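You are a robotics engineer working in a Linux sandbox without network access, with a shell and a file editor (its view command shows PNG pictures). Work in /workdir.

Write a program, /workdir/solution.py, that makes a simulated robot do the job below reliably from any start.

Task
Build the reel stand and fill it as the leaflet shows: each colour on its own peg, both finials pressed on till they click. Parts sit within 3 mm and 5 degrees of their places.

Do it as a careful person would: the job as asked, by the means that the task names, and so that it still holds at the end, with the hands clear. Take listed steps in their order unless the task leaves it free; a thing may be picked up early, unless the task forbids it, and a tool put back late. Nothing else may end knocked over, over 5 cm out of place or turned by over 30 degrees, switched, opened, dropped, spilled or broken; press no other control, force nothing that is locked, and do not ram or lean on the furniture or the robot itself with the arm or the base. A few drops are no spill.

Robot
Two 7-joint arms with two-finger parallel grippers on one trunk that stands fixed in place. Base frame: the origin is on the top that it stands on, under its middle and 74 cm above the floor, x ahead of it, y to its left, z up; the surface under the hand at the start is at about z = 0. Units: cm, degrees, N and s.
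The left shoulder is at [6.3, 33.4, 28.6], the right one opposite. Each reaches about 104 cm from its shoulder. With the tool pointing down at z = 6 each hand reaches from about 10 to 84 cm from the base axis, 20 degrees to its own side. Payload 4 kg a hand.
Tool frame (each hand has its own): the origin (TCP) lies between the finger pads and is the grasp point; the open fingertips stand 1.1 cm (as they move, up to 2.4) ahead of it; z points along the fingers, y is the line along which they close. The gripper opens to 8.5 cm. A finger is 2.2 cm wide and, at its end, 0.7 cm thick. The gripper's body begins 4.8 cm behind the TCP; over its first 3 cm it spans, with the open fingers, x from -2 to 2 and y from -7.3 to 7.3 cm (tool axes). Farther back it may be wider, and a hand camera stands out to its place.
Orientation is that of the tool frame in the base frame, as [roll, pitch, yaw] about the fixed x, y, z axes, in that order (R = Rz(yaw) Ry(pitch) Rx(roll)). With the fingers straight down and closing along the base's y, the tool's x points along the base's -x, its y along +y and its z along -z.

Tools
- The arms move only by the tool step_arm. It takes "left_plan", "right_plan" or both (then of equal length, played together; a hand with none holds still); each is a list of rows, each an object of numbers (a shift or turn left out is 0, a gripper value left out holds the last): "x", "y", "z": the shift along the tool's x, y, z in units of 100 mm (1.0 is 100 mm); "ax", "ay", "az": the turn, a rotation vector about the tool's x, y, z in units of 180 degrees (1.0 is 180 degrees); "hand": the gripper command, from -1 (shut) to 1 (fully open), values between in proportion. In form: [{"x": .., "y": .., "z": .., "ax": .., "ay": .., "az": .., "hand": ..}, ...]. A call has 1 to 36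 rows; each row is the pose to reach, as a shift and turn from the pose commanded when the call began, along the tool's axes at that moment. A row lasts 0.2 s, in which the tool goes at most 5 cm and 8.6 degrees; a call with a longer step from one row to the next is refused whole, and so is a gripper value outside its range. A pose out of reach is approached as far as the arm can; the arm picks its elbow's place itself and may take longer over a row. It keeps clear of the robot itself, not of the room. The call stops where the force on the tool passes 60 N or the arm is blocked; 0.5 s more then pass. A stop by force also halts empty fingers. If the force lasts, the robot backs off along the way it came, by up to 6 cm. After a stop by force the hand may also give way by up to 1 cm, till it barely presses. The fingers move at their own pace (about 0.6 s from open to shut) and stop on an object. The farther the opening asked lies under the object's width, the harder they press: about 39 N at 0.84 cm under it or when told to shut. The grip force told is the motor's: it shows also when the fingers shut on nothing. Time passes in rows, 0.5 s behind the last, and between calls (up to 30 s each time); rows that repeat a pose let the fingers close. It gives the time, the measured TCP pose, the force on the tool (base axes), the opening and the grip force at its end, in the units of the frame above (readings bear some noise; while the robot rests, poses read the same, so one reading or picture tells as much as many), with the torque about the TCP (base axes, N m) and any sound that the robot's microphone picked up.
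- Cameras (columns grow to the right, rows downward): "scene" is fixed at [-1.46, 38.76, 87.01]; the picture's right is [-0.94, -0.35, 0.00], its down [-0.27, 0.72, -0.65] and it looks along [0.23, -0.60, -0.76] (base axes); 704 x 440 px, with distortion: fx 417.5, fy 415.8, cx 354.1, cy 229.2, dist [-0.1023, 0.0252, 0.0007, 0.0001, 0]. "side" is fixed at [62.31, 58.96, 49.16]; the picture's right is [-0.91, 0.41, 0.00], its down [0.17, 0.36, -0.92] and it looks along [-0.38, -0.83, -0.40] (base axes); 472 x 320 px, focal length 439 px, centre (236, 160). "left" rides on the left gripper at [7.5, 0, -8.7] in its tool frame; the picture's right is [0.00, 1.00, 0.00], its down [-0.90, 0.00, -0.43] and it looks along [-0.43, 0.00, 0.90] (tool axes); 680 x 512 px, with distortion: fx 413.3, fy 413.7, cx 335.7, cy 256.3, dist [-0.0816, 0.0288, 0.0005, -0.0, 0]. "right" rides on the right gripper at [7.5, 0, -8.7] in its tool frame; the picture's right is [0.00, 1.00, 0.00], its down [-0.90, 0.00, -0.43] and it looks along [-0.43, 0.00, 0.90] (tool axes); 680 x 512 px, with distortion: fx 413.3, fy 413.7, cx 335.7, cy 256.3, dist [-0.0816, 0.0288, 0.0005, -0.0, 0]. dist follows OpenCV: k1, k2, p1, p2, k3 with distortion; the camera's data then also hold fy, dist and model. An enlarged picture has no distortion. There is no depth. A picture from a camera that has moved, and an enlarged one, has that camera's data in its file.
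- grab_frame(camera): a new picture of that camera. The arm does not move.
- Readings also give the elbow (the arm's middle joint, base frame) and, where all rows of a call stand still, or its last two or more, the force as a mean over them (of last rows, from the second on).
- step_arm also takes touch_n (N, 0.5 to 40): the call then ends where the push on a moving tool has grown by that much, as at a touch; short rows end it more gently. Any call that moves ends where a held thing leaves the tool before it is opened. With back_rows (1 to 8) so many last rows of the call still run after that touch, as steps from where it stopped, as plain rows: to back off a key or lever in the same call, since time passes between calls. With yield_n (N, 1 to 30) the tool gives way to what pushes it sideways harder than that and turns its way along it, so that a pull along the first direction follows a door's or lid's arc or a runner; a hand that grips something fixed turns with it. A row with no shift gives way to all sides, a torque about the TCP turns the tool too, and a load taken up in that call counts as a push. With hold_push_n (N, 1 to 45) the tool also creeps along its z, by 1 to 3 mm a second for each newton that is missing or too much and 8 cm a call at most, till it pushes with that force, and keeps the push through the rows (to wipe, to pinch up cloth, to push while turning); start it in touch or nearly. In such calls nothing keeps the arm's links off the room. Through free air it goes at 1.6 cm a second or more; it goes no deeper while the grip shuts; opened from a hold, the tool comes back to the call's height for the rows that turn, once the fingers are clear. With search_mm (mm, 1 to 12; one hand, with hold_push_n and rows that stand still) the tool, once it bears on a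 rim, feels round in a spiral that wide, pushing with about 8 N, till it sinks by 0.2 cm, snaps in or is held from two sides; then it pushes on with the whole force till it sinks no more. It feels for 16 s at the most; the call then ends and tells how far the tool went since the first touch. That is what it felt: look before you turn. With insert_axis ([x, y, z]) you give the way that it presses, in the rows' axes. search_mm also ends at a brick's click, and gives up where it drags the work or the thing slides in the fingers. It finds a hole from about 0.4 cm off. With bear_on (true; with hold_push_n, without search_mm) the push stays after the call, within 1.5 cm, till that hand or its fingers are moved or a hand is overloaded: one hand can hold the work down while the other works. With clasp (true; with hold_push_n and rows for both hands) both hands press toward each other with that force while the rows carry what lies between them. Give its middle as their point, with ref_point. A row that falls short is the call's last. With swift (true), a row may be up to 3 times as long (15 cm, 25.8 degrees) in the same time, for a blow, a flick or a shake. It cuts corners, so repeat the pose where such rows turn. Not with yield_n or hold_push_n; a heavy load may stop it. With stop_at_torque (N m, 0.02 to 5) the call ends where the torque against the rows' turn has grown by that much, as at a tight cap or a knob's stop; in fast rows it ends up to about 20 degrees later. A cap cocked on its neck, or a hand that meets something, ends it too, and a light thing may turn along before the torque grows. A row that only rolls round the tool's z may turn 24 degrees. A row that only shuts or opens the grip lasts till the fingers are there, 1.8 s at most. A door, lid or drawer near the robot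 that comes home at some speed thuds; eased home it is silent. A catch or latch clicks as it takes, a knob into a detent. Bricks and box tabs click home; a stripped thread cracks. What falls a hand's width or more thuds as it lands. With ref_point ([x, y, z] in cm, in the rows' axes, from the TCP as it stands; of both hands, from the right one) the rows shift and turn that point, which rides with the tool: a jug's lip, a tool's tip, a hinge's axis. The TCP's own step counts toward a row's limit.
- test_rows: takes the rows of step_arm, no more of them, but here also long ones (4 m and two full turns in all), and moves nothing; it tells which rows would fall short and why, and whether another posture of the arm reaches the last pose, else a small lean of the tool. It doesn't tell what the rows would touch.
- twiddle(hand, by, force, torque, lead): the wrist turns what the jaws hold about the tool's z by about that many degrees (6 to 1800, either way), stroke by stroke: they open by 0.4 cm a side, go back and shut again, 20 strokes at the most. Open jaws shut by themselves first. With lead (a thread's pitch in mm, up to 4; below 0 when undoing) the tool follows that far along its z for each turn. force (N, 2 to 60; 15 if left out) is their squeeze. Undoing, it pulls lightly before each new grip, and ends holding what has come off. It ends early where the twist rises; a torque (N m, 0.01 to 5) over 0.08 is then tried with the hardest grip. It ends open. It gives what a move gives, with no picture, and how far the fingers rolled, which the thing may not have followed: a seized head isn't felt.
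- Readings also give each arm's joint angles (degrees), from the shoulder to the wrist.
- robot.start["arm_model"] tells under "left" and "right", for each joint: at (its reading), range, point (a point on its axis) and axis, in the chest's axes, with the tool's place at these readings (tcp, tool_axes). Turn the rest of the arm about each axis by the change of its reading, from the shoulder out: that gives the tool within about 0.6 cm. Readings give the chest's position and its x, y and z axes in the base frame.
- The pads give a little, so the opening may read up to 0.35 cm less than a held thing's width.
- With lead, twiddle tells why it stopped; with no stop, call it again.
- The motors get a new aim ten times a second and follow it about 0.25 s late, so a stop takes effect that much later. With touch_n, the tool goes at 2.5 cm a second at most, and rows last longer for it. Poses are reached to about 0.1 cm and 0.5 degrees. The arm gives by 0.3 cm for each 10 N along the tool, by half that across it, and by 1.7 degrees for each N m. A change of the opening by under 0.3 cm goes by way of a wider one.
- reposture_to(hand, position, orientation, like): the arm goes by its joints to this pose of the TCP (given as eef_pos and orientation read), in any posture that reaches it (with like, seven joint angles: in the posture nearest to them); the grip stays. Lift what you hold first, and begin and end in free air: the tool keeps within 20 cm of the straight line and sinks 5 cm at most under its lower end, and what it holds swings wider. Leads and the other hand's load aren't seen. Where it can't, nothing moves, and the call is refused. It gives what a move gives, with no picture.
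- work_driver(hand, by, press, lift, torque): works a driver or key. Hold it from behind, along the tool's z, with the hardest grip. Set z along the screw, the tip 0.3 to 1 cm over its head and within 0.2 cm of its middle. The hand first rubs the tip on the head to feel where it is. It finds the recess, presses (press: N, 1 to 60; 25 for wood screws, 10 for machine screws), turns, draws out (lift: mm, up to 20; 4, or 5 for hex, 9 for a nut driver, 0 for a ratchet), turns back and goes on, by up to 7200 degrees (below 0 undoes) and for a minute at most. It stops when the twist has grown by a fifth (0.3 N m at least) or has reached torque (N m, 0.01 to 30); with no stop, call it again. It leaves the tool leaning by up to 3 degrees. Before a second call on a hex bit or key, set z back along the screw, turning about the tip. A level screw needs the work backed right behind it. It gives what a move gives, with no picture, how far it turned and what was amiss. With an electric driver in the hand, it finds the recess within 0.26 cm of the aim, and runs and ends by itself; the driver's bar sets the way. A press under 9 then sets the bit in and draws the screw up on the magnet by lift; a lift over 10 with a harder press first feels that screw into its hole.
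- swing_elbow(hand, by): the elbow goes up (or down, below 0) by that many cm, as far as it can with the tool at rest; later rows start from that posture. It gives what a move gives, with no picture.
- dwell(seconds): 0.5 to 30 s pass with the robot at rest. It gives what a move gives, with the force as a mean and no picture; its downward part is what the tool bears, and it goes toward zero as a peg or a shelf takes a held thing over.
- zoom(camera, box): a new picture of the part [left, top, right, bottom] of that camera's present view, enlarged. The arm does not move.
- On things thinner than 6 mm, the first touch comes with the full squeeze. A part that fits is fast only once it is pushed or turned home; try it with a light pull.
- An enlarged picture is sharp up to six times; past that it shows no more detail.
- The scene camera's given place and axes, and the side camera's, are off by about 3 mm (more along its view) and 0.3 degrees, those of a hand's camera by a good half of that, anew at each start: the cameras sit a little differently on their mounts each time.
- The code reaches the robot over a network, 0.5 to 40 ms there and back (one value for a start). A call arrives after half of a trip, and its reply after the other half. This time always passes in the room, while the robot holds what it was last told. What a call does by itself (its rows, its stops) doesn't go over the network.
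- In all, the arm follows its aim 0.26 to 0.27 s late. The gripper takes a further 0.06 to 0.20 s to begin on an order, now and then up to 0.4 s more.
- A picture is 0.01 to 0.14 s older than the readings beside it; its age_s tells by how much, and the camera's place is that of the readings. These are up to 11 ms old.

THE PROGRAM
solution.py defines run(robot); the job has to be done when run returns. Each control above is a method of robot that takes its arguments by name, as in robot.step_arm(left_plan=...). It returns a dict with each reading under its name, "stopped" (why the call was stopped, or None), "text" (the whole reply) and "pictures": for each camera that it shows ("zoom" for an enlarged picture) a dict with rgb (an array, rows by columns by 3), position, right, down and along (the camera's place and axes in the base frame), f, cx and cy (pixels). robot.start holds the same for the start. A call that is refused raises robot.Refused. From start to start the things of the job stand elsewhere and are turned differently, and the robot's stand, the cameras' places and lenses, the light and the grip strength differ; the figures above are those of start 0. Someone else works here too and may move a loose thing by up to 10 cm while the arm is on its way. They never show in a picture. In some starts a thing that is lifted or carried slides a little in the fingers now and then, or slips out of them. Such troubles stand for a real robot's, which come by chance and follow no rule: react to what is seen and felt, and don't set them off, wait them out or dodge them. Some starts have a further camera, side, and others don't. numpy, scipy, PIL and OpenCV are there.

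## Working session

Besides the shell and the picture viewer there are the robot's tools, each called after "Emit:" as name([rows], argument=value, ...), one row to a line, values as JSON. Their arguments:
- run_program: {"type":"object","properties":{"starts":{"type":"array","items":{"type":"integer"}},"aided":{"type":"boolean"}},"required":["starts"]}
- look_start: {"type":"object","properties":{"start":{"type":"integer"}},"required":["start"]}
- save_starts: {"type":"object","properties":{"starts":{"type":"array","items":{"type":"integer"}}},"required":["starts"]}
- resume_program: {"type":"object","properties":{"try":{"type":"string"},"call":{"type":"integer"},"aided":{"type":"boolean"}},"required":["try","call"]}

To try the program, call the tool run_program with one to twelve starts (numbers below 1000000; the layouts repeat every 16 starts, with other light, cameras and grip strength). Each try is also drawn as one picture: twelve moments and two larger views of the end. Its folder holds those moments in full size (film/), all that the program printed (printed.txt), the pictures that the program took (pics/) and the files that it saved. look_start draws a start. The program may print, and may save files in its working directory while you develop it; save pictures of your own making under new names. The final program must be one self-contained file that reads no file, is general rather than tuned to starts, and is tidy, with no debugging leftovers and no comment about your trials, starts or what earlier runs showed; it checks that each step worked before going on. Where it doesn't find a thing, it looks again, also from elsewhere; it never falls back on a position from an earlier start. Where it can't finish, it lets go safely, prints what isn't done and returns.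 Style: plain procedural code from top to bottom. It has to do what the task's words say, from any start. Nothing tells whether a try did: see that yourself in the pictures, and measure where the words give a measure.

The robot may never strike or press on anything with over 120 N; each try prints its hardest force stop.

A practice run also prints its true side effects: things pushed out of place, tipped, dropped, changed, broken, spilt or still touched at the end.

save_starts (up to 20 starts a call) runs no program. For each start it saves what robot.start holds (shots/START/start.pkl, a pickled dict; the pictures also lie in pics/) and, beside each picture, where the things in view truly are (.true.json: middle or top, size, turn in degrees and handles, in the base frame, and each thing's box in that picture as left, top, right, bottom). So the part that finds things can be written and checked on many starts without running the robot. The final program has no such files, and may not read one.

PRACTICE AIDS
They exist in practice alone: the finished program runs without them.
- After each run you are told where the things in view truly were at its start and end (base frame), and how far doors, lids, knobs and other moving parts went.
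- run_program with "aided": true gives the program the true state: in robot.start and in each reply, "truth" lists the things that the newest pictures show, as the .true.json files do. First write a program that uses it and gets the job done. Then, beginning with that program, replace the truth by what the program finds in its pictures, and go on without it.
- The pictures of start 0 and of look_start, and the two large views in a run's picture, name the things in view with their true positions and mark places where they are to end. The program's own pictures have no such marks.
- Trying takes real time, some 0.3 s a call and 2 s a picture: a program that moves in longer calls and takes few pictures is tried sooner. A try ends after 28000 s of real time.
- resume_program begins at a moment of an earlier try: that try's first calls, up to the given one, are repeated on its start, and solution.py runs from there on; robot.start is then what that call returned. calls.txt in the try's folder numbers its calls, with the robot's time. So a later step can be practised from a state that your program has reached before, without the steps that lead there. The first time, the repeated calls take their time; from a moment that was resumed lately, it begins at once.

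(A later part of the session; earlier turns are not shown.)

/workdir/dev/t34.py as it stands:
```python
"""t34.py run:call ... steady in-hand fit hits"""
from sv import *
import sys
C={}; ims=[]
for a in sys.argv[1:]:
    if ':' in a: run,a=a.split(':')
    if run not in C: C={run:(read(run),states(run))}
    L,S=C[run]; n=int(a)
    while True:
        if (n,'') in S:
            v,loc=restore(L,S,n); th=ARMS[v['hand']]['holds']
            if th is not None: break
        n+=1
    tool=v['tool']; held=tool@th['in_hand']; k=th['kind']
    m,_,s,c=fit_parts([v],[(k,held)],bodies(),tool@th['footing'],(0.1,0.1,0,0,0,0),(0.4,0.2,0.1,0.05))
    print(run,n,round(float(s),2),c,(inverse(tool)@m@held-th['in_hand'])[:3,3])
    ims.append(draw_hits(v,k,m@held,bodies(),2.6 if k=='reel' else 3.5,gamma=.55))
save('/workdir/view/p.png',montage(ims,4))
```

View /workdir/view/p.png

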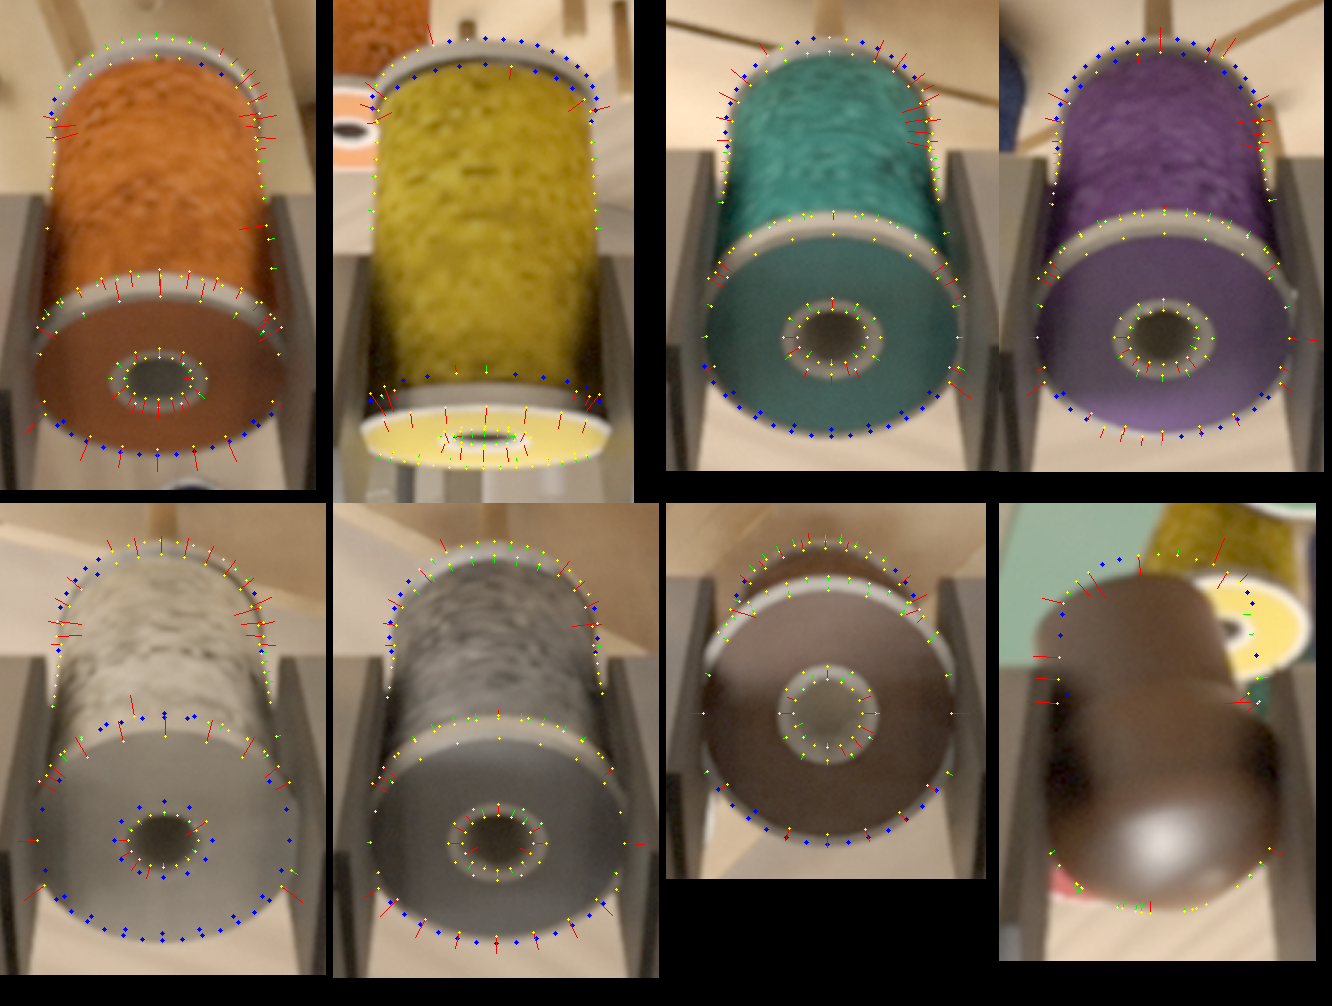

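```bash
cd /workdir/dev && python3 t34.py 014_start1:875 905 014_start2:895 014_start3:905 937 014_start7:747 779 013_start13:640; python3 tr.py 014_start1 785 845 | grep -v "genexpr\|travel" | cut -c1-170
```

```text
014_start1 889 0.97 61 [-0.05  0.05  0.01]
014_start1 928 1.0 63 [-0.05  0.03  0.  ]
014_start2 910 0.95 64 [ 0.01 -0.02  0.  ]
014_start3 922 0.97 61 [-0.03  0.02 -0.01]
014_start3 958 0.73 51 [-0.06  0.05  0.04]
014_start7 764 0.78 60 [-0.   -0.02  0.  ]
014_start7 797 0.97 60 [-0.08  0.04  0.02]
788 t1116 take r p[46.35 -21.79 11.92] F[0.7 -0.5 0.4] w4.20 g0 
789 t1121 glide r p[46.41 -21.83 3.21] F[-0.6 0.2 -0.6] w4.20 g0 
790 t1122 take/settle r p[46.43 -21.82 2.98] F[0.5 0.1 0.2] w4.20 g0 
791 t1123 set_opening r p[46.43 -21.82 2.98] F[1.4 -0.7 -0.6] w1.79 g33 
792 t1125 glide r p[46.42 -21.77 7.99] F[0.5 0.2 -1.0] w1.79 g32 
799 # moved [10.9 9.61] 0.91 0.97
799 # load [0.03 -0.05 -0.32] [0.01 -3.75 0.14] True 0.97 58 0
799 # stand [0.01 -0. -0.07] -0.01 [0. 0.01 0.02 0.03] 0.86 394
800 t1138 glide r p[29.7 -19.63 21.9] F[0.4 -0.1 -1.3] w1.79 g33 
801 t1139 insert/settle r p[29.64 -19.67 21.43] F[-0.3 0.5 -0.4] w1.79 g32 
803 # moved [15.82 15.86] 0.96 0.93
803 # load [0. 0. -0.] [-0. -0. -0.01] False 0.96 68 0
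803 # stand [0.01 0.01 0.03] 0.08 [0. 0.01 0.01 0.03] 0.84 356
803 # carrier [-0.02 0.02] 0.02 0.87 52
804 t1141 lower_home/settle r p[29.51 -19.63 20.84] F[0.0 -0.9 0.1] w1.79 g32 
805 t1142 lower_home/settle r p[29.55 -19.63 20.53] F[0.2 0.1 0.0] w1.79 g33 
806 t1146 glide r p[29.6 -19.57 17.55] F[-0.4 0.4 0.9] w1.79 g32 ["TOUCH"]
808 # moved [18.24 18.24] 0.93 0.98
808 # load [-0.2 -0.02 0.53] [-0. 5.19 -0.01] True 0.98 49 0
808 # left -0.42 1.61 False
809 t1150 glide r p[29.58 -19.64 26.94] F[0.9 0.3 -0.7] w1.79 g32 
813 # moved [5.7 5.75] 0.91 0.94
813 # load [-0.01 0.07 0.22] [0.01 -0.07 -0.46] True 0.94 52 0
813 # stand [-0.02 -0.03 -0.05] -0.01 [0. 0.01 0.02 0.03] 0.87 389
813 # carrier [0.03 0.07] -0.02 0.78 54
814 t1155 glide r p[29.57 -19.67 21.6] F[0.9 -0.4 1.7] w1.79 g33 
815 t1156 insert/settle r p[29.51 -19.59 21.12] F[0.3 -0.1 1.9] w1.79 g33 
817 # moved [3.18 7.54] 0.98 1.00
817 # load [0.1 -0.09 -0.04] [-0.01 0.85 0.7] True 1.00 47 0
817 # stand [-0.01 0.02 -0.] -0.05 [0. 0.01 0.02 0.03] 0.90 324
817 # carrier [0.01 -0.04] -0.00 0.79 46
818 t1158 lower_home/settle r p[29.42 -19.64 20.72] F[0.4 -1.2 0.9] w1.79 g33 
819 t1159 lower_home/settle r p[29.43 -19.63 20.32] F[0.6 -0.5 1.4] w1.79 g33 
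820 t1161 glide r p[29.41 -19.69 19.32] F[0.7 0.1 -2.8] w1.79 g33 ["TOUCH"]
822 # moved [5.58 8.49] 0.81 1.00
822 # load [-0.03 0.02 0.26] [0.01 3.94 -0.23] True 1.00 46 0
822 # left 1.56 3.13 False
823 t1165 glide r p[29.4 -19.68 26.77] F[0.2 -0.7 -0.5] w1.79 g33 
827 # moved [2.34 2.32] 0.96 0.96
827 # load [-0. 0.02 0.] [0. -0. -0.05] False 0.96 47 0
827 # stand [-0.01 0.04 0.04] 0.10 [0.01 0.01 0.02 0.03] 0.91 323
827 # carrier [-0.01 0.04] 0.05 0.85 55
828 t1170 glide r p[29.14 -19.5 21.75] F[0.2 0.2 -0.8] w1.79 g33 
829 t1170 insert/settle r p[29.26 -19.59 21.21] F[0.3 -0.6 0.3] w1.79 g33 
831 # moved [2.17 2.23] 0.93 0.93
831 # load [0. -0. 0.] [-0.01 0. 0.05] False 0.93 46 0
831 # stand [0.01 -0.02 -0.01] -0.11 [0. 0.01 0.02 0.03] 0.91 260
831 # carrier [-0.02 -0.05] 0.13 0.90 50
832 t1172 lower_home/settle r p[29.24 -19.7 20.65] F[-0.2 -0.1 -0.6] w1.79 g33 
833 t1173 lower_home/settle r p[29.26 -19.69 20.33] F[-1.0 0.5 -0.6] w1.79 g33 
834 t1177 glide r p[29.31 -19.66 17.53] F[-0.4 0.5 -0.7] w1.79 g33 ["TOUCH"]
836 # moved [1.71 1.49] 0.98 1.00
836 # load [-0.01 0.01 -0.] [0.01 -0. -0.08] False 0.98 41 0
836 # left 0.25 0.27 False
837 t1179 set_opening r p[29.31 -19.66 17.54] F[0.7 0.7 0.6] w3.41 g0 
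838 t1181 glide r p[29.32 -19.73 26.56] F[-0.2 -0.3 0.2] w3.41 g0 
840 # stand [0.02 -0.01 -0.03] 0.04 [0. 0. 0.01 0.02] 0.89 631
840 # seated top bar [0.06 -0.01 0.25] [0.14 -1.26 -0.] 0.49 [0.06 0. 0.29] 0.92 126Traceback (most recent call last):
  File "/workdir/dev/t34.py", line 15, in <module>
    m,_,s,c=fit_parts([v],[(k,held)],bodies(),tool@th['footing'],(0.1,0.1,0,0,0,0),(0.4,0.2,0.1,0.05))
                                                   ~~^^^^^^^^^^^
KeyError: 'footing'
```

View /workdir/view/p.png

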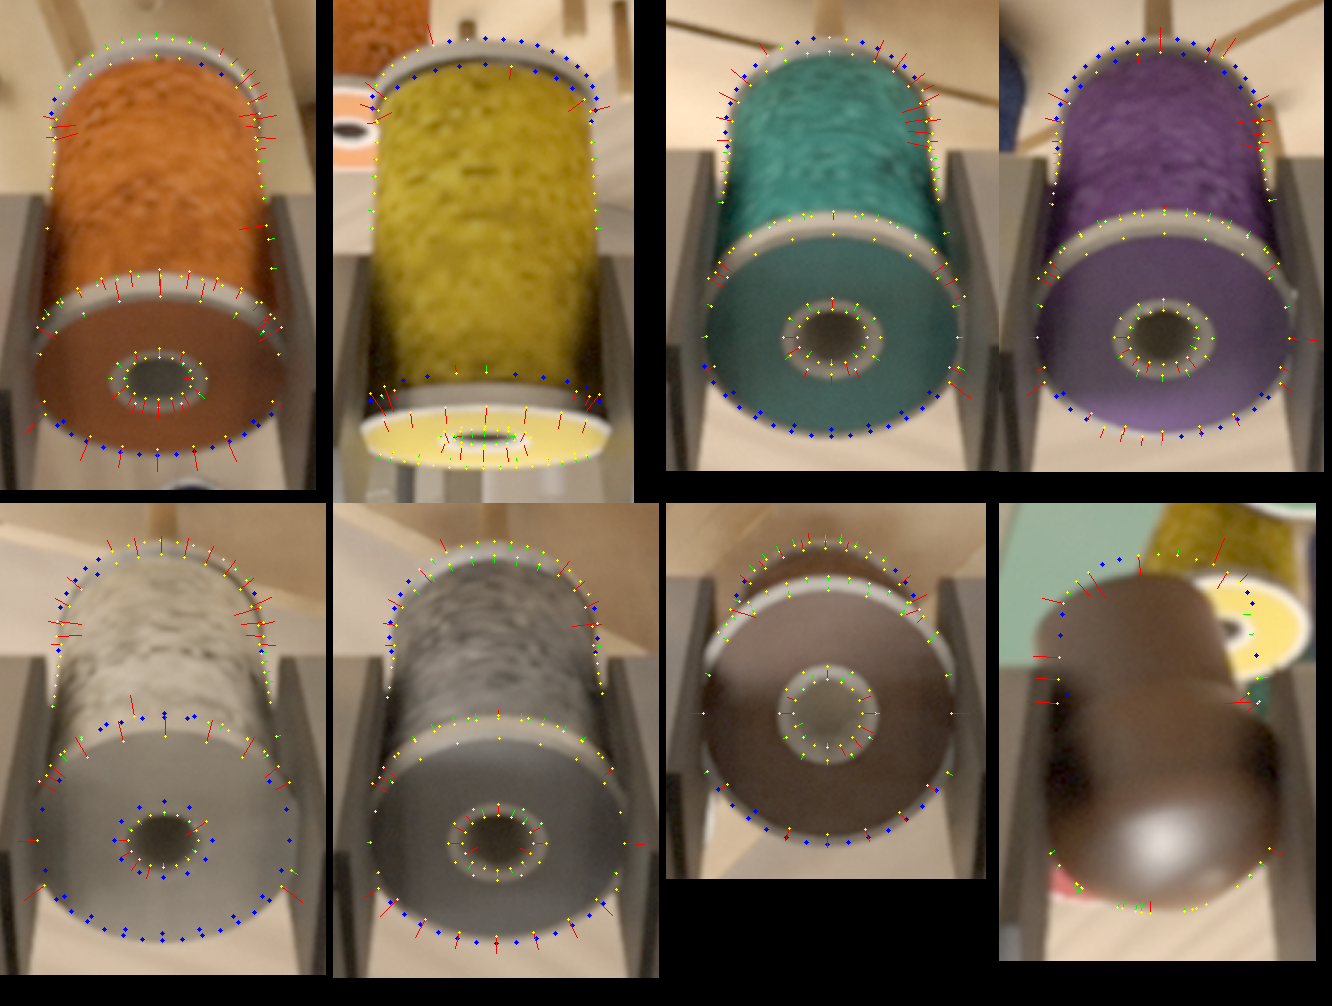

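```bash
cd /workdir/dev && python3 t34.py 014_start1:875 014_start3:937 014_start7:747 779; cp ../view/p.png ../view/q.png; sed -i "s/2.6 if k=='reel' else 3.5/{'reel':2.6,'finial':3.5}.get(k,1.3)/" t34.py; python3 t34.py 014_start1:799 803 808 813
```

```text
014_start1 889 0.97 61 [-0.05  0.05  0.01]
014_start3 958 0.73 51 [-0.06  0.05  0.04]
014_start7 764 0.78 60 [-0.   -0.02  0.  ]
014_start7 797 0.97 60 [-0.08  0.04  0.02]
014_start1 799 0.91 55 [-0.15  0.02  0.  ]
014_start1 803 0.96 57 [ 0. -0. -0.]
014_start1 808 0.93 52 [ 0.   -0.01 -0.  ]
014_start1 813 0.91 56 [ 0. -0. -0.]
```

View /workdir/view/q.png

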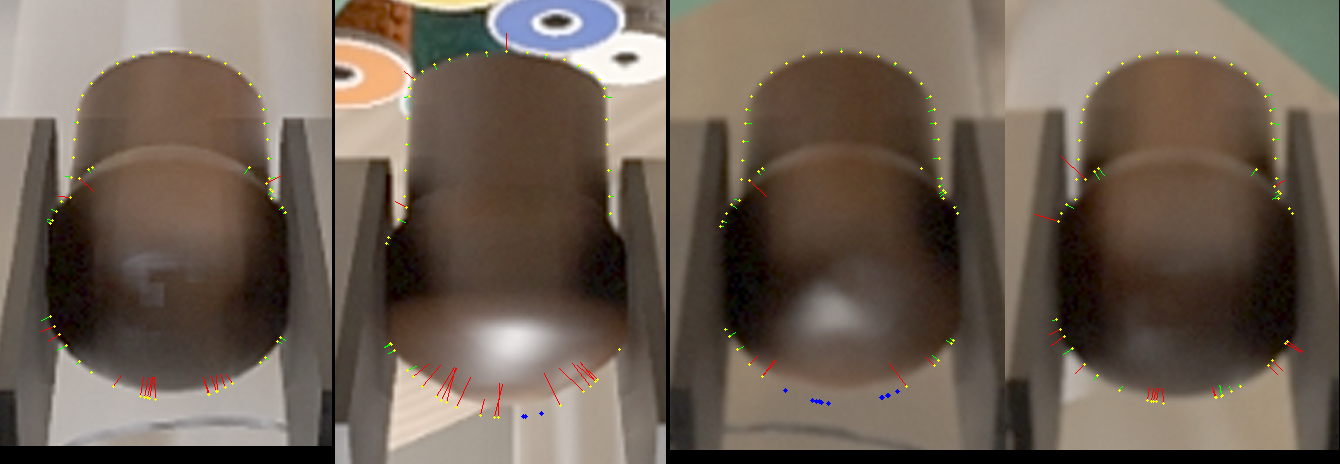

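View /workdir/view/p.png

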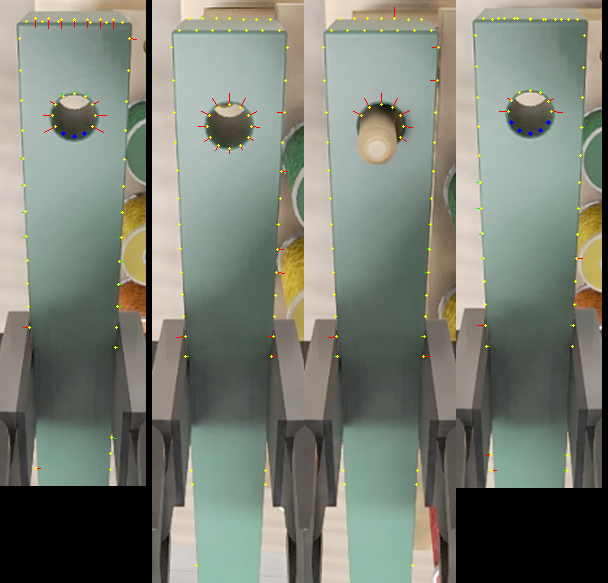

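```bash
cd /workdir/dev && for r in 1 2 3 7; do echo == $r; grep -E "# (STEP|moved|load)" ../runs/014_start$r/trace.txt | awk '/STEP/{k=($4=="cheek"||$4=="rail"||$4=="bar"); if(k) printf "\n%s %s:",$3,$4; next} k&&/moved/{m=$0; sub(/.*moved /,"",m)} k&&/load/&&/True/{l=$0; sub(/.*load /,"",l); sub(/True.*/,"",l); printf " {%s %s}",m,l}' | sed 's/  */ /g'; done
```

```text
== 1

left cheek: {[26.9 29.36] 0.49 0.97 [-0.04 0.03 -0.65] [ 0.14 0.35 -0.03] }
right cheek: {[3.46 2.69] 0.99 1.00 [-0.06 -0.06 0.08] [-0.44 0.07 0.07] }
bottom rail: {[3.68 2.23] 0.98 0.98 [-0.04 -0.01 -0.05] [ 0.13 -0.11 -0.03] }
middle rail:
middle rail:
top rail:
top bar: {[10.9 9.61] 0.91 0.97 [ 0.03 -0.05 -0.32] [ 0.01 -3.75 0.14] } {[18.24 18.24] 0.93 0.98 [-0.2 -0.02 0.53] [-0. 5.19 -0.01] } {[5.7 5.75] 0.91 0.94 [-0.01 0.07 0.22] [ 0.01 -0.07 -0.46] } {[3.18 7.54] 0.98 1.00 [ 0.1 -0.09 -0.04] [-0.01 0.85 0.7 ] } {[5.58 8.49] 0.81 1.00 [-0.03 0.02 0.26] [ 0.01 3.94 -0.23] }== 2

left cheek: {[3.62 3.36] 0.97 0.98 [-0.06 -0.03 0.01] [-1.08 -0.12 0.21] }
right cheek: {[2.67 2.62] 0.91 0.93 [-0.03 -0.02 -0. ] [-0.82 -0.12 0.03] }
bottom rail:
bottom rail:
bottom rail:
middle rail: {[3.46 2.33] 0.81 0.91 [-0.01 -0.01 0.08] [-0.21 -0.02 0.08] }
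top rail:
top bar: {[5.9 5.13] 0.95 0.97 [-0.04 0.03 0.21] [-0.01 0.77 -0.06] } {[4.25 4.2 ] 0.95 0.98 [ 0.02 -0. -0.16] [0.01 0.19 0.02] }== 3

left cheek: {[4.15 3.21] 0.99 1.00 [-0.06 0.01 0.02] [-1.01 0.05 -0.25] }
right cheek:
bottom rail: {[10.95 9.69] 0.86 0.93 [-0.02 0.03 -0.22] [ 0.03 -2.34 0.03] } {[2.83 2.57] 0.91 0.91 [-0. -0.02 -0. ] [ 0.05 0.52 -0. ] }
middle rail:
top rail: {[ 8.71 14.25] 0.65 0.97 [ 0.02 -0.02 -0.26] [-0.13 -0.18 1.94] }
top bar: {[2.67 2.69] 0.95 0.98 [-0.02 -0.02 0.16] [ 0.03 1.88 -0.13] }== 7

left cheek:
right cheek:
bottom rail:
middle rail:
top rail: {[4.21 1.92] 0.92 0.93 [-0. -0.02 0.01] [0.16 0.06 0.14] }
top bar: {[3.3 3.22] 0.96 0.94 [-0. 0.02 0.08] [ 0.18 -0.11 -0.03] }
```

```bash
cd /workdir && wc -l src/* && ls dev runs
```

```text
   70 src/10_geometry.py
  141 src/15_parts.py
  325 src/20_arms.py
  216 src/30_pictures.py
  338 src/40_finding.py
  137 src/50_survey.py
  135 src/60_planning.py
  169 src/70_handling.py
  169 src/80_begin.py
 1700 total
dev:
both.sh
build.py
cal3.pkl
collect.py
core.py
ed.py
found0.pkl
found1.pkl
found10.pkl
found11.pkl
found12.pkl
found13.pkl
found14.pkl
found15.pkl
found2.pkl
found3.pkl
found4.pkl
found5.pkl
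found6.pkl
found7.pkl
found8.pkl
found9.pkl
kin_test.py
lib0.py
lib1.py
logs.py
mock.py
mont.py
ov.py
pv.py
shapefit.py
st.py
sv.py
t1.py
t10.py
t11.py
t12.py
t13.py
t14.py
t15.py
t16.py
t17.py
t18.py
t19.py
t2.py
t20.py
t21.py
t22.py
t23.py
t24.py
t25.py
t26.py
t27.py
t28.py
t29.py
t3.py
t30.py
t31.py
t32.py
t33.py
t34.py
t4.py
t5.py
t6.py
t7.py
t8.py
t9.py
tr.py
tt.py
vis0.py
wrap.py
x_fin.py
x_survey.py

runs:
002_start0
003_start0
004_start3
005_start3
006_start3
007_start10
007_start4
008_start0
008_start1
008_start10
008_start11
008_start2
008_start3
008_start4
008_start5
008_start6
008_start7
008_start8
008_start9
009_start12
009_start13
009_start14
009_start15
010_start0
011_start0
012_start0
012_start2
012_start4
013_start0
013_start10
013_start13
013_start2
013_start4
013_start7
014_start1
014_start2
014_start3
014_start7
```

```bash
cd /workdir && cat src/10* src/20*
```

```text
"""Builds the reel stand and fills it as its leaflet shows.

Lengths are in cm and angles in degrees; a pose is a 4 x 4 matrix. The parts are found in the hand
cameras' pictures by fitting their edges, every grasp and way is checked against a model of the arms
and of the room, and every step is checked by sight before the next one begins.
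"""
import cv2
import numpy as np
from scipy.optimize import linear_sum_assignment
from scipy.spatial.transform import Rotation

# ------------------------------------------------------------------------------------------ poses


def shift(x=0.0, y=0.0, z=0.0):
    pose = np.eye(4)
    pose[:3, 3] = x, y, z
    return pose


def turn(x=0.0, y=0.0, z=0.0):
    """The pose turned by this rotation vector."""
    pose = np.eye(4)
    pose[:3, :3] = cv2.Rodrigues(np.radians([x, y, z]))[0]
    return pose


def swung(pose, yaw):
    """The pose turned about the upright through its origin."""
    return shift(*pose[:3, 3]) @ turn(z=yaw) @ shift(*-pose[:3, 3]) @ pose


def inverse(pose):
    return np.linalg.inv(pose)


def carry(pose, points):
    return np.asarray(points, float) @ pose[:3, :3].T + pose[:3, 3]


def unit(vectors):
    return vectors / (np.linalg.norm(vectors, axis=-1, keepdims=True) + 1e-12)


def wrap(angle):
    return (angle + 180) % 360 - 180


def bearing(x, y):
    return np.degrees(np.arctan2(y, x))


def turn_of(pose):
    return Rotation.from_matrix(pose[:3, :3]).as_rotvec(degrees=True)


def angle_between(a, b):
    return np.degrees(np.arccos(np.clip(np.sum(unit(np.asarray(a)) * unit(np.asarray(b)), -1), -1, 1)))


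def gap_between(a, b):
    return np.linalg.norm(a[:3, 3] - b[:3, 3])


def blend(a, b, share):
    """The pose that lies this share of the straight way from a to b."""
    step = inverse(a) @ b
    return a @ shift(*share * step[:3, 3]) @ turn(*share * turn_of(step))


# ------------------------------------------------------------------------------------------ arm model

SIDES = {"left": 1, "right": -1}
OTHER = {"left": "right", "right": "left"}
UPPER_ARM, FOREARM, HAND_LENGTH, FULL_OPENING = 42.08, 31.44, 30.95, 8.5
JOINT_LOW = np.array([-165, -35, -170, 14, -120, 14, -167])
JOINT_HIGH = np.array([165, 110, 170, 141, 120, 113, 167])
DOWNWARD = turn(x=180)
MOUNT = shift(7.5, 0, -8.7) @ turn(y=-25.5) @ turn(z=90)
TRUNK = np.array([cylinder(0, 0, 6.0, 0, 11), box(-11, 5, -4, 4, 6, 13), cylinder(-1, 0, 3.5, 0, 100)]
                 + [cylinder(6, y, 5.0, 0, 22) for y in (-33, 33)]
                 + [cylinder(6, y, 7.5, 21, 34) for y in (-33, 33)])

# What is known of the arms, of the parts, and of the room around them.
ARMS, THINGS, WORLD = {}, [], {}


def shoulder(hand):
    return np.array([6.0, 33.0 * SIDES[hand], 28.6])


def tool_pose(point, heading, pitch=0.0):
    """The tool with its camera toward heading; with a pitch of 25 the camera looks straight down."""
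    return shift(*point) @ turn(z=heading) @ turn(y=-pitch) @ DOWNWARD


def backed_off(pose, height):
    """The tool's pose drawn back upward, along the faces that it grips."""
    return shift(*height * unit([0, 0, 1] - pose[2, 1] * pose[:3, 1])) @ pose


def postures(hand, poses):
    """Joint angles, elbows and wrists for these tool poses, with the elbow up."""
    wrist = poses[:, :3, 3] - HAND_LENGTH * poses[:, :3, 2]
    reach = wrist - shoulder(hand)
    length = np.linalg.norm(reach, axis=1)
    bend = np.arccos(np.clip((length ** 2 - UPPER_ARM ** 2 - FOREARM ** 2) / (2 * UPPER_ARM * FOREARM), -1, 1))
    swing = np.arctan2(reach[:, 1], reach[:, 0])
    lean = np.arccos(reach[:, 2] / length) - np.arctan2(FOREARM * np.sin(bend), UPPER_ARM + FOREARM * np.cos(bend))
    outward, up = np.c_[np.cos(swing), np.sin(swing), 0 * swing], np.array([0, 0, 1.0])
    elbow = shoulder(hand) + UPPER_ARM * (np.sin(lean)[:, None] * outward + np.cos(lean)[:, None] * up)
    along = np.sin(lean + bend)[:, None] * outward + np.cos(lean + bend)[:, None] * up
    across = np.cross(up, outward)
    rest = np.stack([np.cross(across, along), across, along], 1) @ poses[:, :3, :3]
    side = SIDES[hand]
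    joints = np.c_[-side * swing, lean, 0 * swing, bend, side * np.arctan2(rest[:, 1, 2], rest[:, 0, 2]),
                   np.arccos(np.clip(rest[:, 2, 2], -1, 1)), side * np.arctan2(-rest[:, 2, 1], rest[:, 2, 0])]
    return np.degrees(joints), elbow, wrist


def joint_room(hand, poses):
    """For each pose, how many degrees the tightest joint has left."""
    joints = postures(hand, poses)[0]
    return np.minimum(joints - JOINT_LOW, JOINT_HIGH - joints).min(1)


def fingertip(opening):
    """How far the fingertips stand ahead of the tool's origin."""
    return np.sqrt(5.715 ** 2 - (opening / 2 - 0.5) ** 2) - 3.16


def finger_balls(opening):
    """The fingers and the palm as balls (middle, radius) in the tool's frame."""
    half, tip = opening / 2, fingertip(opening)
    finger = [[x, half + 0.35, tip - z, 0.35] for x in (-0.8, 0, 0.8) for z in np.linspace(0.3, 3.4, 6)]
    finger += [[x, half + 0.95, tip - z, 0.4] for x in (-0.4, 0.4) for z in np.linspace(1.0, 3.6, 5)]
    for x in (-1, 0, 1):
        finger += [[0.7 * x, half + y, tip - z, 0.7] for y, z in ((0.7, 4.4), (1.7, 4.9))]
        for s in np.linspace(0, 1, 5):
            finger.append([(0.7 + 0.6 * s) * x, (half + 2.6) * (1 - s) + 6.2 * s, tip - 5.2 - 4.5 * s, 0.75])
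            finger.append([(0.9 + 0.4 * s) * x, (half + 0.4) * (1 - s) + 1.4 * s, tip - 5.6 - 4.0 * s, 0.7])
    finger = np.array(finger)
    palm = [[0, y, z, 1.7] for y, z in ((-0.8, -6.5), (0.8, -6.5), (-2.6, -8.5), (2.6, -8.5))]
    return np.vstack([finger, finger * [1, -1, 1, 1], palm])


HAND_BALLS = np.array([[0, 0, -z, 4.7] for z in (12.5, 16, 20, 24)]
                      + [[-4.2, y, -z, 1.7] for y in (-0.8, 0.8) for z in (9.2, 11.4)]
                      + [[8.1, 0, -10, 2.7], [5.3, 0, -11.4, 1.5], [0, 0, -28, 6], [0, 0, -31, 7]]
                      + [[5.6, y, -15.5, 3.6] for y in (-2.2, 2.2)])


def carried_balls(pose, balls):
    return np.c_[carry(pose, balls[:, :3]), balls[:, 3]]


def link_middles(hand, elbows, wrists):
    shares = np.linspace(0, 1, 7)[1:, None, None]
    return np.concatenate([shoulder(hand) + shares[2:] * (elbows - shoulder(hand)),
                           elbows + shares * (wrists - elbows)]).swapaxes(0, 1)


def arm_balls(hand):
    """The whole arm as it stands now."""
    arm, pose = ARMS[hand], hand_pose(hand)
    links = link_middles(hand, arm["elbow"][None], carry(pose, [[0, 0, -HAND_LENGTH]]))[0]
    gripper = np.vstack([HAND_BALLS, [[0, y, z, 3.5] for y in (-4, 4) for z in (-1, -6)]])
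    return np.vstack([np.c_[links, np.full(len(links), 6.5)], carried_balls(pose, gripper)])


def distance_to(pose, solids, points):
    """The distance of each point from the nearest of these solids."""
    local = (points - pose[:3, 3]) @ pose[:3, :3]
    nearest = np.full(points.shape[:-1], np.inf)
    for solid in solids:
        x, y, z = (np.abs(local[..., i] - solid[i]) for i in range(3))
        outside = [np.hypot(x, y) - solid[3], z - solid[5]] if solid[6] else [x - solid[3], y - solid[4], z - solid[5]]
        distance = np.sqrt(sum(np.maximum(o, 0) ** 2 for o in outside)) + np.minimum(np.maximum.reduce(outside), 0)
        nearest = np.minimum(nearest, distance)
    return nearest


def bodies(but=()):
    """Pose and solids of every part that stands or lies somewhere."""
    return [(thing["pose"], SOLIDS[thing["kind"]]) for thing in THINGS
            if thing["state"] in ("loose", "placed") and not any(thing is one for one in but)]


def held_bodies():
    return [(hand_pose(hand) @ arm["holds"]["in_hand"], SOLIDS[arm["holds"]["kind"]])
            for hand, arm in ARMS.items() if arm["holds"] is not None]


def obstacles(but=()):
    """All that hands and loads keep clear of, apart from the arms."""
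    return bodies(but) + WORLD["walls"] + WORLD["bounds"] + WORLD["unknown"] + [(np.eye(4), solid[None]) for solid in TRUNK]


def clearance(hand, poses, opening, load=None, but=()):
    """For each pose, how near arm, hand and load come to anything (6 at most)."""
    balls = np.vstack([finger_balls(opening), HAND_BALLS] + ([] if load is None else [load]))
    _, elbows, wrists = postures(hand, poses)
    links = link_middles(hand, elbows, wrists)
    points = np.concatenate([balls[:, :3] @ poses[:, :3, :3].swapaxes(1, 2) + poses[:, None, :3, 3], links], 1)
    radii = np.broadcast_to(np.r_[balls[:, 3], np.full(links.shape[1], 6.5)], points.shape[:2])
    gaps = np.where((radii > 0.45) | (points[..., 2] < radii), np.minimum(points[..., 2] - radii, 6.0), 6.0)
    other_arm = [(np.eye(4), np.array([cylinder(x, y, r, z - 0.8 * r, z + 0.8 * r)]))
                 for x, y, z, r in arm_balls(OTHER[hand]) if OTHER[hand] not in but]
    for pose, solids in obstacles(but) + other_arm:
        middles, spans = carry(pose, solids[:, :3]), solids[:, 3:6] @ np.abs(pose[:3, :3]).T
        low, high, slack = (middles - spans).min(0), (middles + spans).max(0), radii + gaps.min(1, keepdims=True)
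        near = np.logical_and.reduce([(points[..., i] + slack > low[i]) & (points[..., i] - slack < high[i])
                                      for i in range(3)])
        gaps[near] = np.minimum(gaps[near], distance_to(pose, solids, points[near]) - radii[near])
    return gaps.min(1)


# ------------------------------------------------------------------------------------------ moving


class Slipped(Exception):
    """The held part has left the fingers of the hand that is named."""


def note(reply):
    """Takes the readings of a reply into what is known of the arms and of what they hold."""
    for hand, arm in ARMS.items():
        arm["reading"] = shift(*reply[hand + "_eef_pos"])
        arm["reading"][:3, :3] = Rotation.from_euler("xyz", reply[hand + "_orientation"], degrees=True).as_matrix()
        arm.update(joints=np.array(reply[hand + "_joint angles"]), elbow=np.array(reply[hand + "_elbow"]),
                   opening=reply[hand + "_grip_width"])
    for hand, arm in ARMS.items():
        thing = arm["holds"]
        if thing is not None and "snap" in str(reply.get("heard")):
            thing["clicked"] = True
        if thing is not None and arm["opening"] < 0.8:
            thing.update(state="lost", pose=hand_pose(hand) @ thing["in_hand"], failed=[])
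            arm.update(holds=None, aim=arm["reading"])
            raise Slipped(hand)
    return reply


def hand_pose(hand):
    """The tool's pose in the frame in which its camera sees the parts."""
    return shift(*-ARMS[hand]["bias"]) @ ARMS[hand]["reading"]


def follow(robot, hand, poses, opening=None, **options):
    """Moves through these poses, one to a row, and gives the last reply."""
    arm = ARMS[hand]
    for first in range(0, len(poses), 36):
        rows = []
        for pose in poses[first:first + 36]:
            aim = shift(*arm["bias"]) @ pose
            step = inverse(arm["aim"]) @ aim
            rows.append(dict(zip(("x", "y", "z", "ax", "ay", "az"), np.r_[step[:3, 3] / 10, turn_of(step) / 180].tolist())))
            if opening is not None:
                rows[-1]["hand"] = float(np.clip(2 * opening / FULL_OPENING - 1, -1, 1))
        reply = note(robot.step_arm(**{hand + "_plan": rows}, **options))
        short = gap_between(aim, arm["reading"]) > 1.5 or np.linalg.norm(turn_of(inverse(aim) @ arm["reading"])) > 4
        if reply["stopped"] or short:
            arm["aim"] = arm["reading"]
            break
        arm["aim"] = aim
    return reply


def aimed_pose(hand):
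    return shift(*-ARMS[hand]["bias"]) @ ARMS[hand]["aim"]


def paced(poses, pace):
    """Rows along a chain of poses that start and end gently and go pace cm a row at most."""
    costs = [max(gap_between(a, b) / pace, np.linalg.norm(turn_of(inverse(a) @ b)) / min(8.0, 4 * pace))
             for a, b in zip(poses, poses[1:])]
    marks = np.r_[0, np.cumsum(np.array(costs) + 1e-6)]
    count = 1
    while True:
        speeds = np.minimum(1, np.minimum(np.arange(count) + 0.7, np.arange(count)[::-1] + 0.5) / 3)
        if speeds.sum() >= marks[-1]:
            break
        count += 1
    places = np.interp(np.cumsum(speeds) / speeds.sum() * marks[-1], marks, np.arange(len(marks)))
    before = np.minimum(places.astype(int), len(poses) - 2)
    return [blend(poses[i], poses[i + 1], place - i) for i, place in zip(before, places)]


def glide(robot, hand, goal, pace=2.0, **options):
    """Moves straight to the goal."""
    return follow(robot, hand, paced([aimed_pose(hand), goal], pace), **options)


def set_opening(robot, hand, opening):
    return follow(robot, hand, [aimed_pose(hand)] * 3, opening)


def settle(robot, hand, goal, swing=60):
    """Goes to a near pose by the joints, which ends more exactly than rows do and keeps the elbow up.

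    The joints swing by so many degrees at most toward that posture. False if the arm is stopped.
    """
    arm = ARMS[hand]
    aim = shift(*arm["bias"]) @ goal
    ahead = postures(hand, aim[None])[0][0] - arm["joints"]
    like = arm["joints"] + ahead * min(1, swing / np.abs(ahead).max())
    try:
        reply = note(robot.reposture_to(
            hand=hand, position=aim[:3, 3].tolist(), like=like.tolist(),
            orientation=Rotation.from_matrix(aim[:3, :3]).as_euler("xyz", degrees=True).tolist()))
        arm["aim"] = arm["reading"] if reply["stopped"] else aim
    except robot.Refused:
        reply = glide(robot, hand, goal, 1.0)
    return not reply["stopped"]


def to_polar(hand, pose, last_joint):
    """A pose as bearing and distance from the arm's foot, height, two tilts, and spin as the wrist counts it."""
    x, y, _ = pose[:3, 3] - shoulder(hand)
    local = turn(z=-bearing(x, y)) @ pose
    tilt = unit(np.cross([0, 0, -1.0], local[:3, 2])) * angle_between([0, 0, -1.0], local[:3, 2])
    spin = bearing(*(turn(*-tilt) @ local)[:2, 0])
    near = -SIDES[hand] * last_joint
    return np.array([bearing(x, y), np.hypot(x, y), pose[2, 3], tilt[0], tilt[1], near + wrap(spin - near)])


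def from_polar(hand, polar):
    return (shift(*shoulder(hand)[:2]) @ turn(z=polar[0]) @ shift(polar[1], 0, polar[2])
            @ turn(polar[3], polar[4]) @ turn(z=polar[5]) @ DOWNWARD)


def load_balls(hand):
    thing = ARMS[hand]["holds"]
    return None if thing is None else carried_balls(thing["in_hand"], BALLS[thing["kind"]])


def way_by(hand, a, b, height, bulge, least_room):
    """Legs (up, over, down) between two polar poses, at this height as far as the arm reaches it."""
    count = int(max(gap_between(from_polar(hand, a), from_polar(hand, b)) / 2, np.abs(b - a)[[0, 3, 4, 5]].max() / 6))
    polars = np.linspace(a, b, count + 2)
    polars[:, 1] += bulge * np.sin(np.linspace(0, np.pi, count + 2))
    over = np.array([from_polar(hand, polar) for polar in polars])
    over[:, 2, 3] = np.maximum(polars[:, 2], height)
    floors = np.r_[a[2], np.full(count, min(a[2], b[2])), b[2]]
    for _ in range(30):
        tight = (joint_room(hand, over) < least_room) & (over[:, 2, 3] > floors)
        if not tight.any():
            break
        over[tight, 2, 3] = np.maximum(over[tight, 2, 3] - 1.5, floors[tight])
    up, down = ([shift(z=z - pose[2, 3]) @ pose for z in np.linspace(pose[2, 3], end, int((pose[2, 3] - end) / 2) + 2)]
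                for pose, end in ((over[0], a[2]), (over[-1], b[2])))
    return [np.array(up[::-1]), over, np.array(down)]


def plan_way(hand, goal, opening):
    """The legs of a short way to the goal that keeps well clear of things, or None."""
    start, load = aimed_pose(hand), load_balls(hand)
    a = to_polar(hand, start, ARMS[hand]["joints"][6])
    b = to_polar(hand, goal, postures(hand, goal[None])[0][0, 6])
    least_gaps = np.minimum(clearance(hand, np.array([start, goal]), opening, load), 0.4) - 0.3
    least_room = min(joint_room(hand, start[None])[0] - 1, -2)
    detours = sorted((rise + abs(bulge), rise, bulge) for rise in range(0, 44, 4) for bulge in (0, 8, -8, 16, -16))
    best, best_cost = None, np.inf
    for cost, rise, bulge in detours:
        if cost >= best_cost or least_gaps[1] < -0.3:
            break
        legs = way_by(hand, a, b, min(a[2], b[2]) + rise, bulge, least_room)
        poses = np.concatenate(legs)
        if joint_room(hand, poses).min() < least_room:
            continue
        gaps = clearance(hand, poses, opening, load)
        aside = np.linalg.norm(poses[:, None, :2, 3] - [start[:2, 3], goal[:2, 3]], axis=2)
        over = gaps[len(legs[0]):-len(legs[2])]
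        cost += 4 * (np.maximum((4.0 if load is None else 3.0) - over, 0) ** 2).sum()
        if cost < best_cost and (gaps > np.minimum((least_gaps + 0.15 * aside).min(1), 0.5)).all():
            best, best_cost = legs, cost
    return best


def travel(robot, hand, goals, opening=None):
    """Goes to the first of the goals to which there is a free way. False if the arm doesn't arrive at one."""
    for goal in goals:
        legs = plan_way(hand, goal, max(ARMS[hand]["opening"], opening or 0))
        if legs is not None:
            up, over, down = legs
            swings = np.abs(np.diff(postures(hand, over)[0], axis=0)).max(1)
            stages = np.cumsum(np.maximum(swings / 32, np.linalg.norm(np.diff(over[:, :3, 3], axis=0), axis=1) / 10))
            stops = over[1:][np.diff(stages // 1, append=-1) != 0]
            return (not follow(robot, hand, paced(up, 3.0), opening)["stopped"]
                    and all(settle(robot, hand, stop) for stop in stops)
                    and (gap_between(over[-1], goal) < 0.05 or
                         not follow(robot, hand, paced(down, 3.0))["stopped"] and settle(robot, hand, goal))
                    and gap_between(hand_pose(hand), goal) < 0.5)
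        dbg("no way", hand, aimed_pose(hand)[:3, 3], goal[:3, 3])
    return False
```

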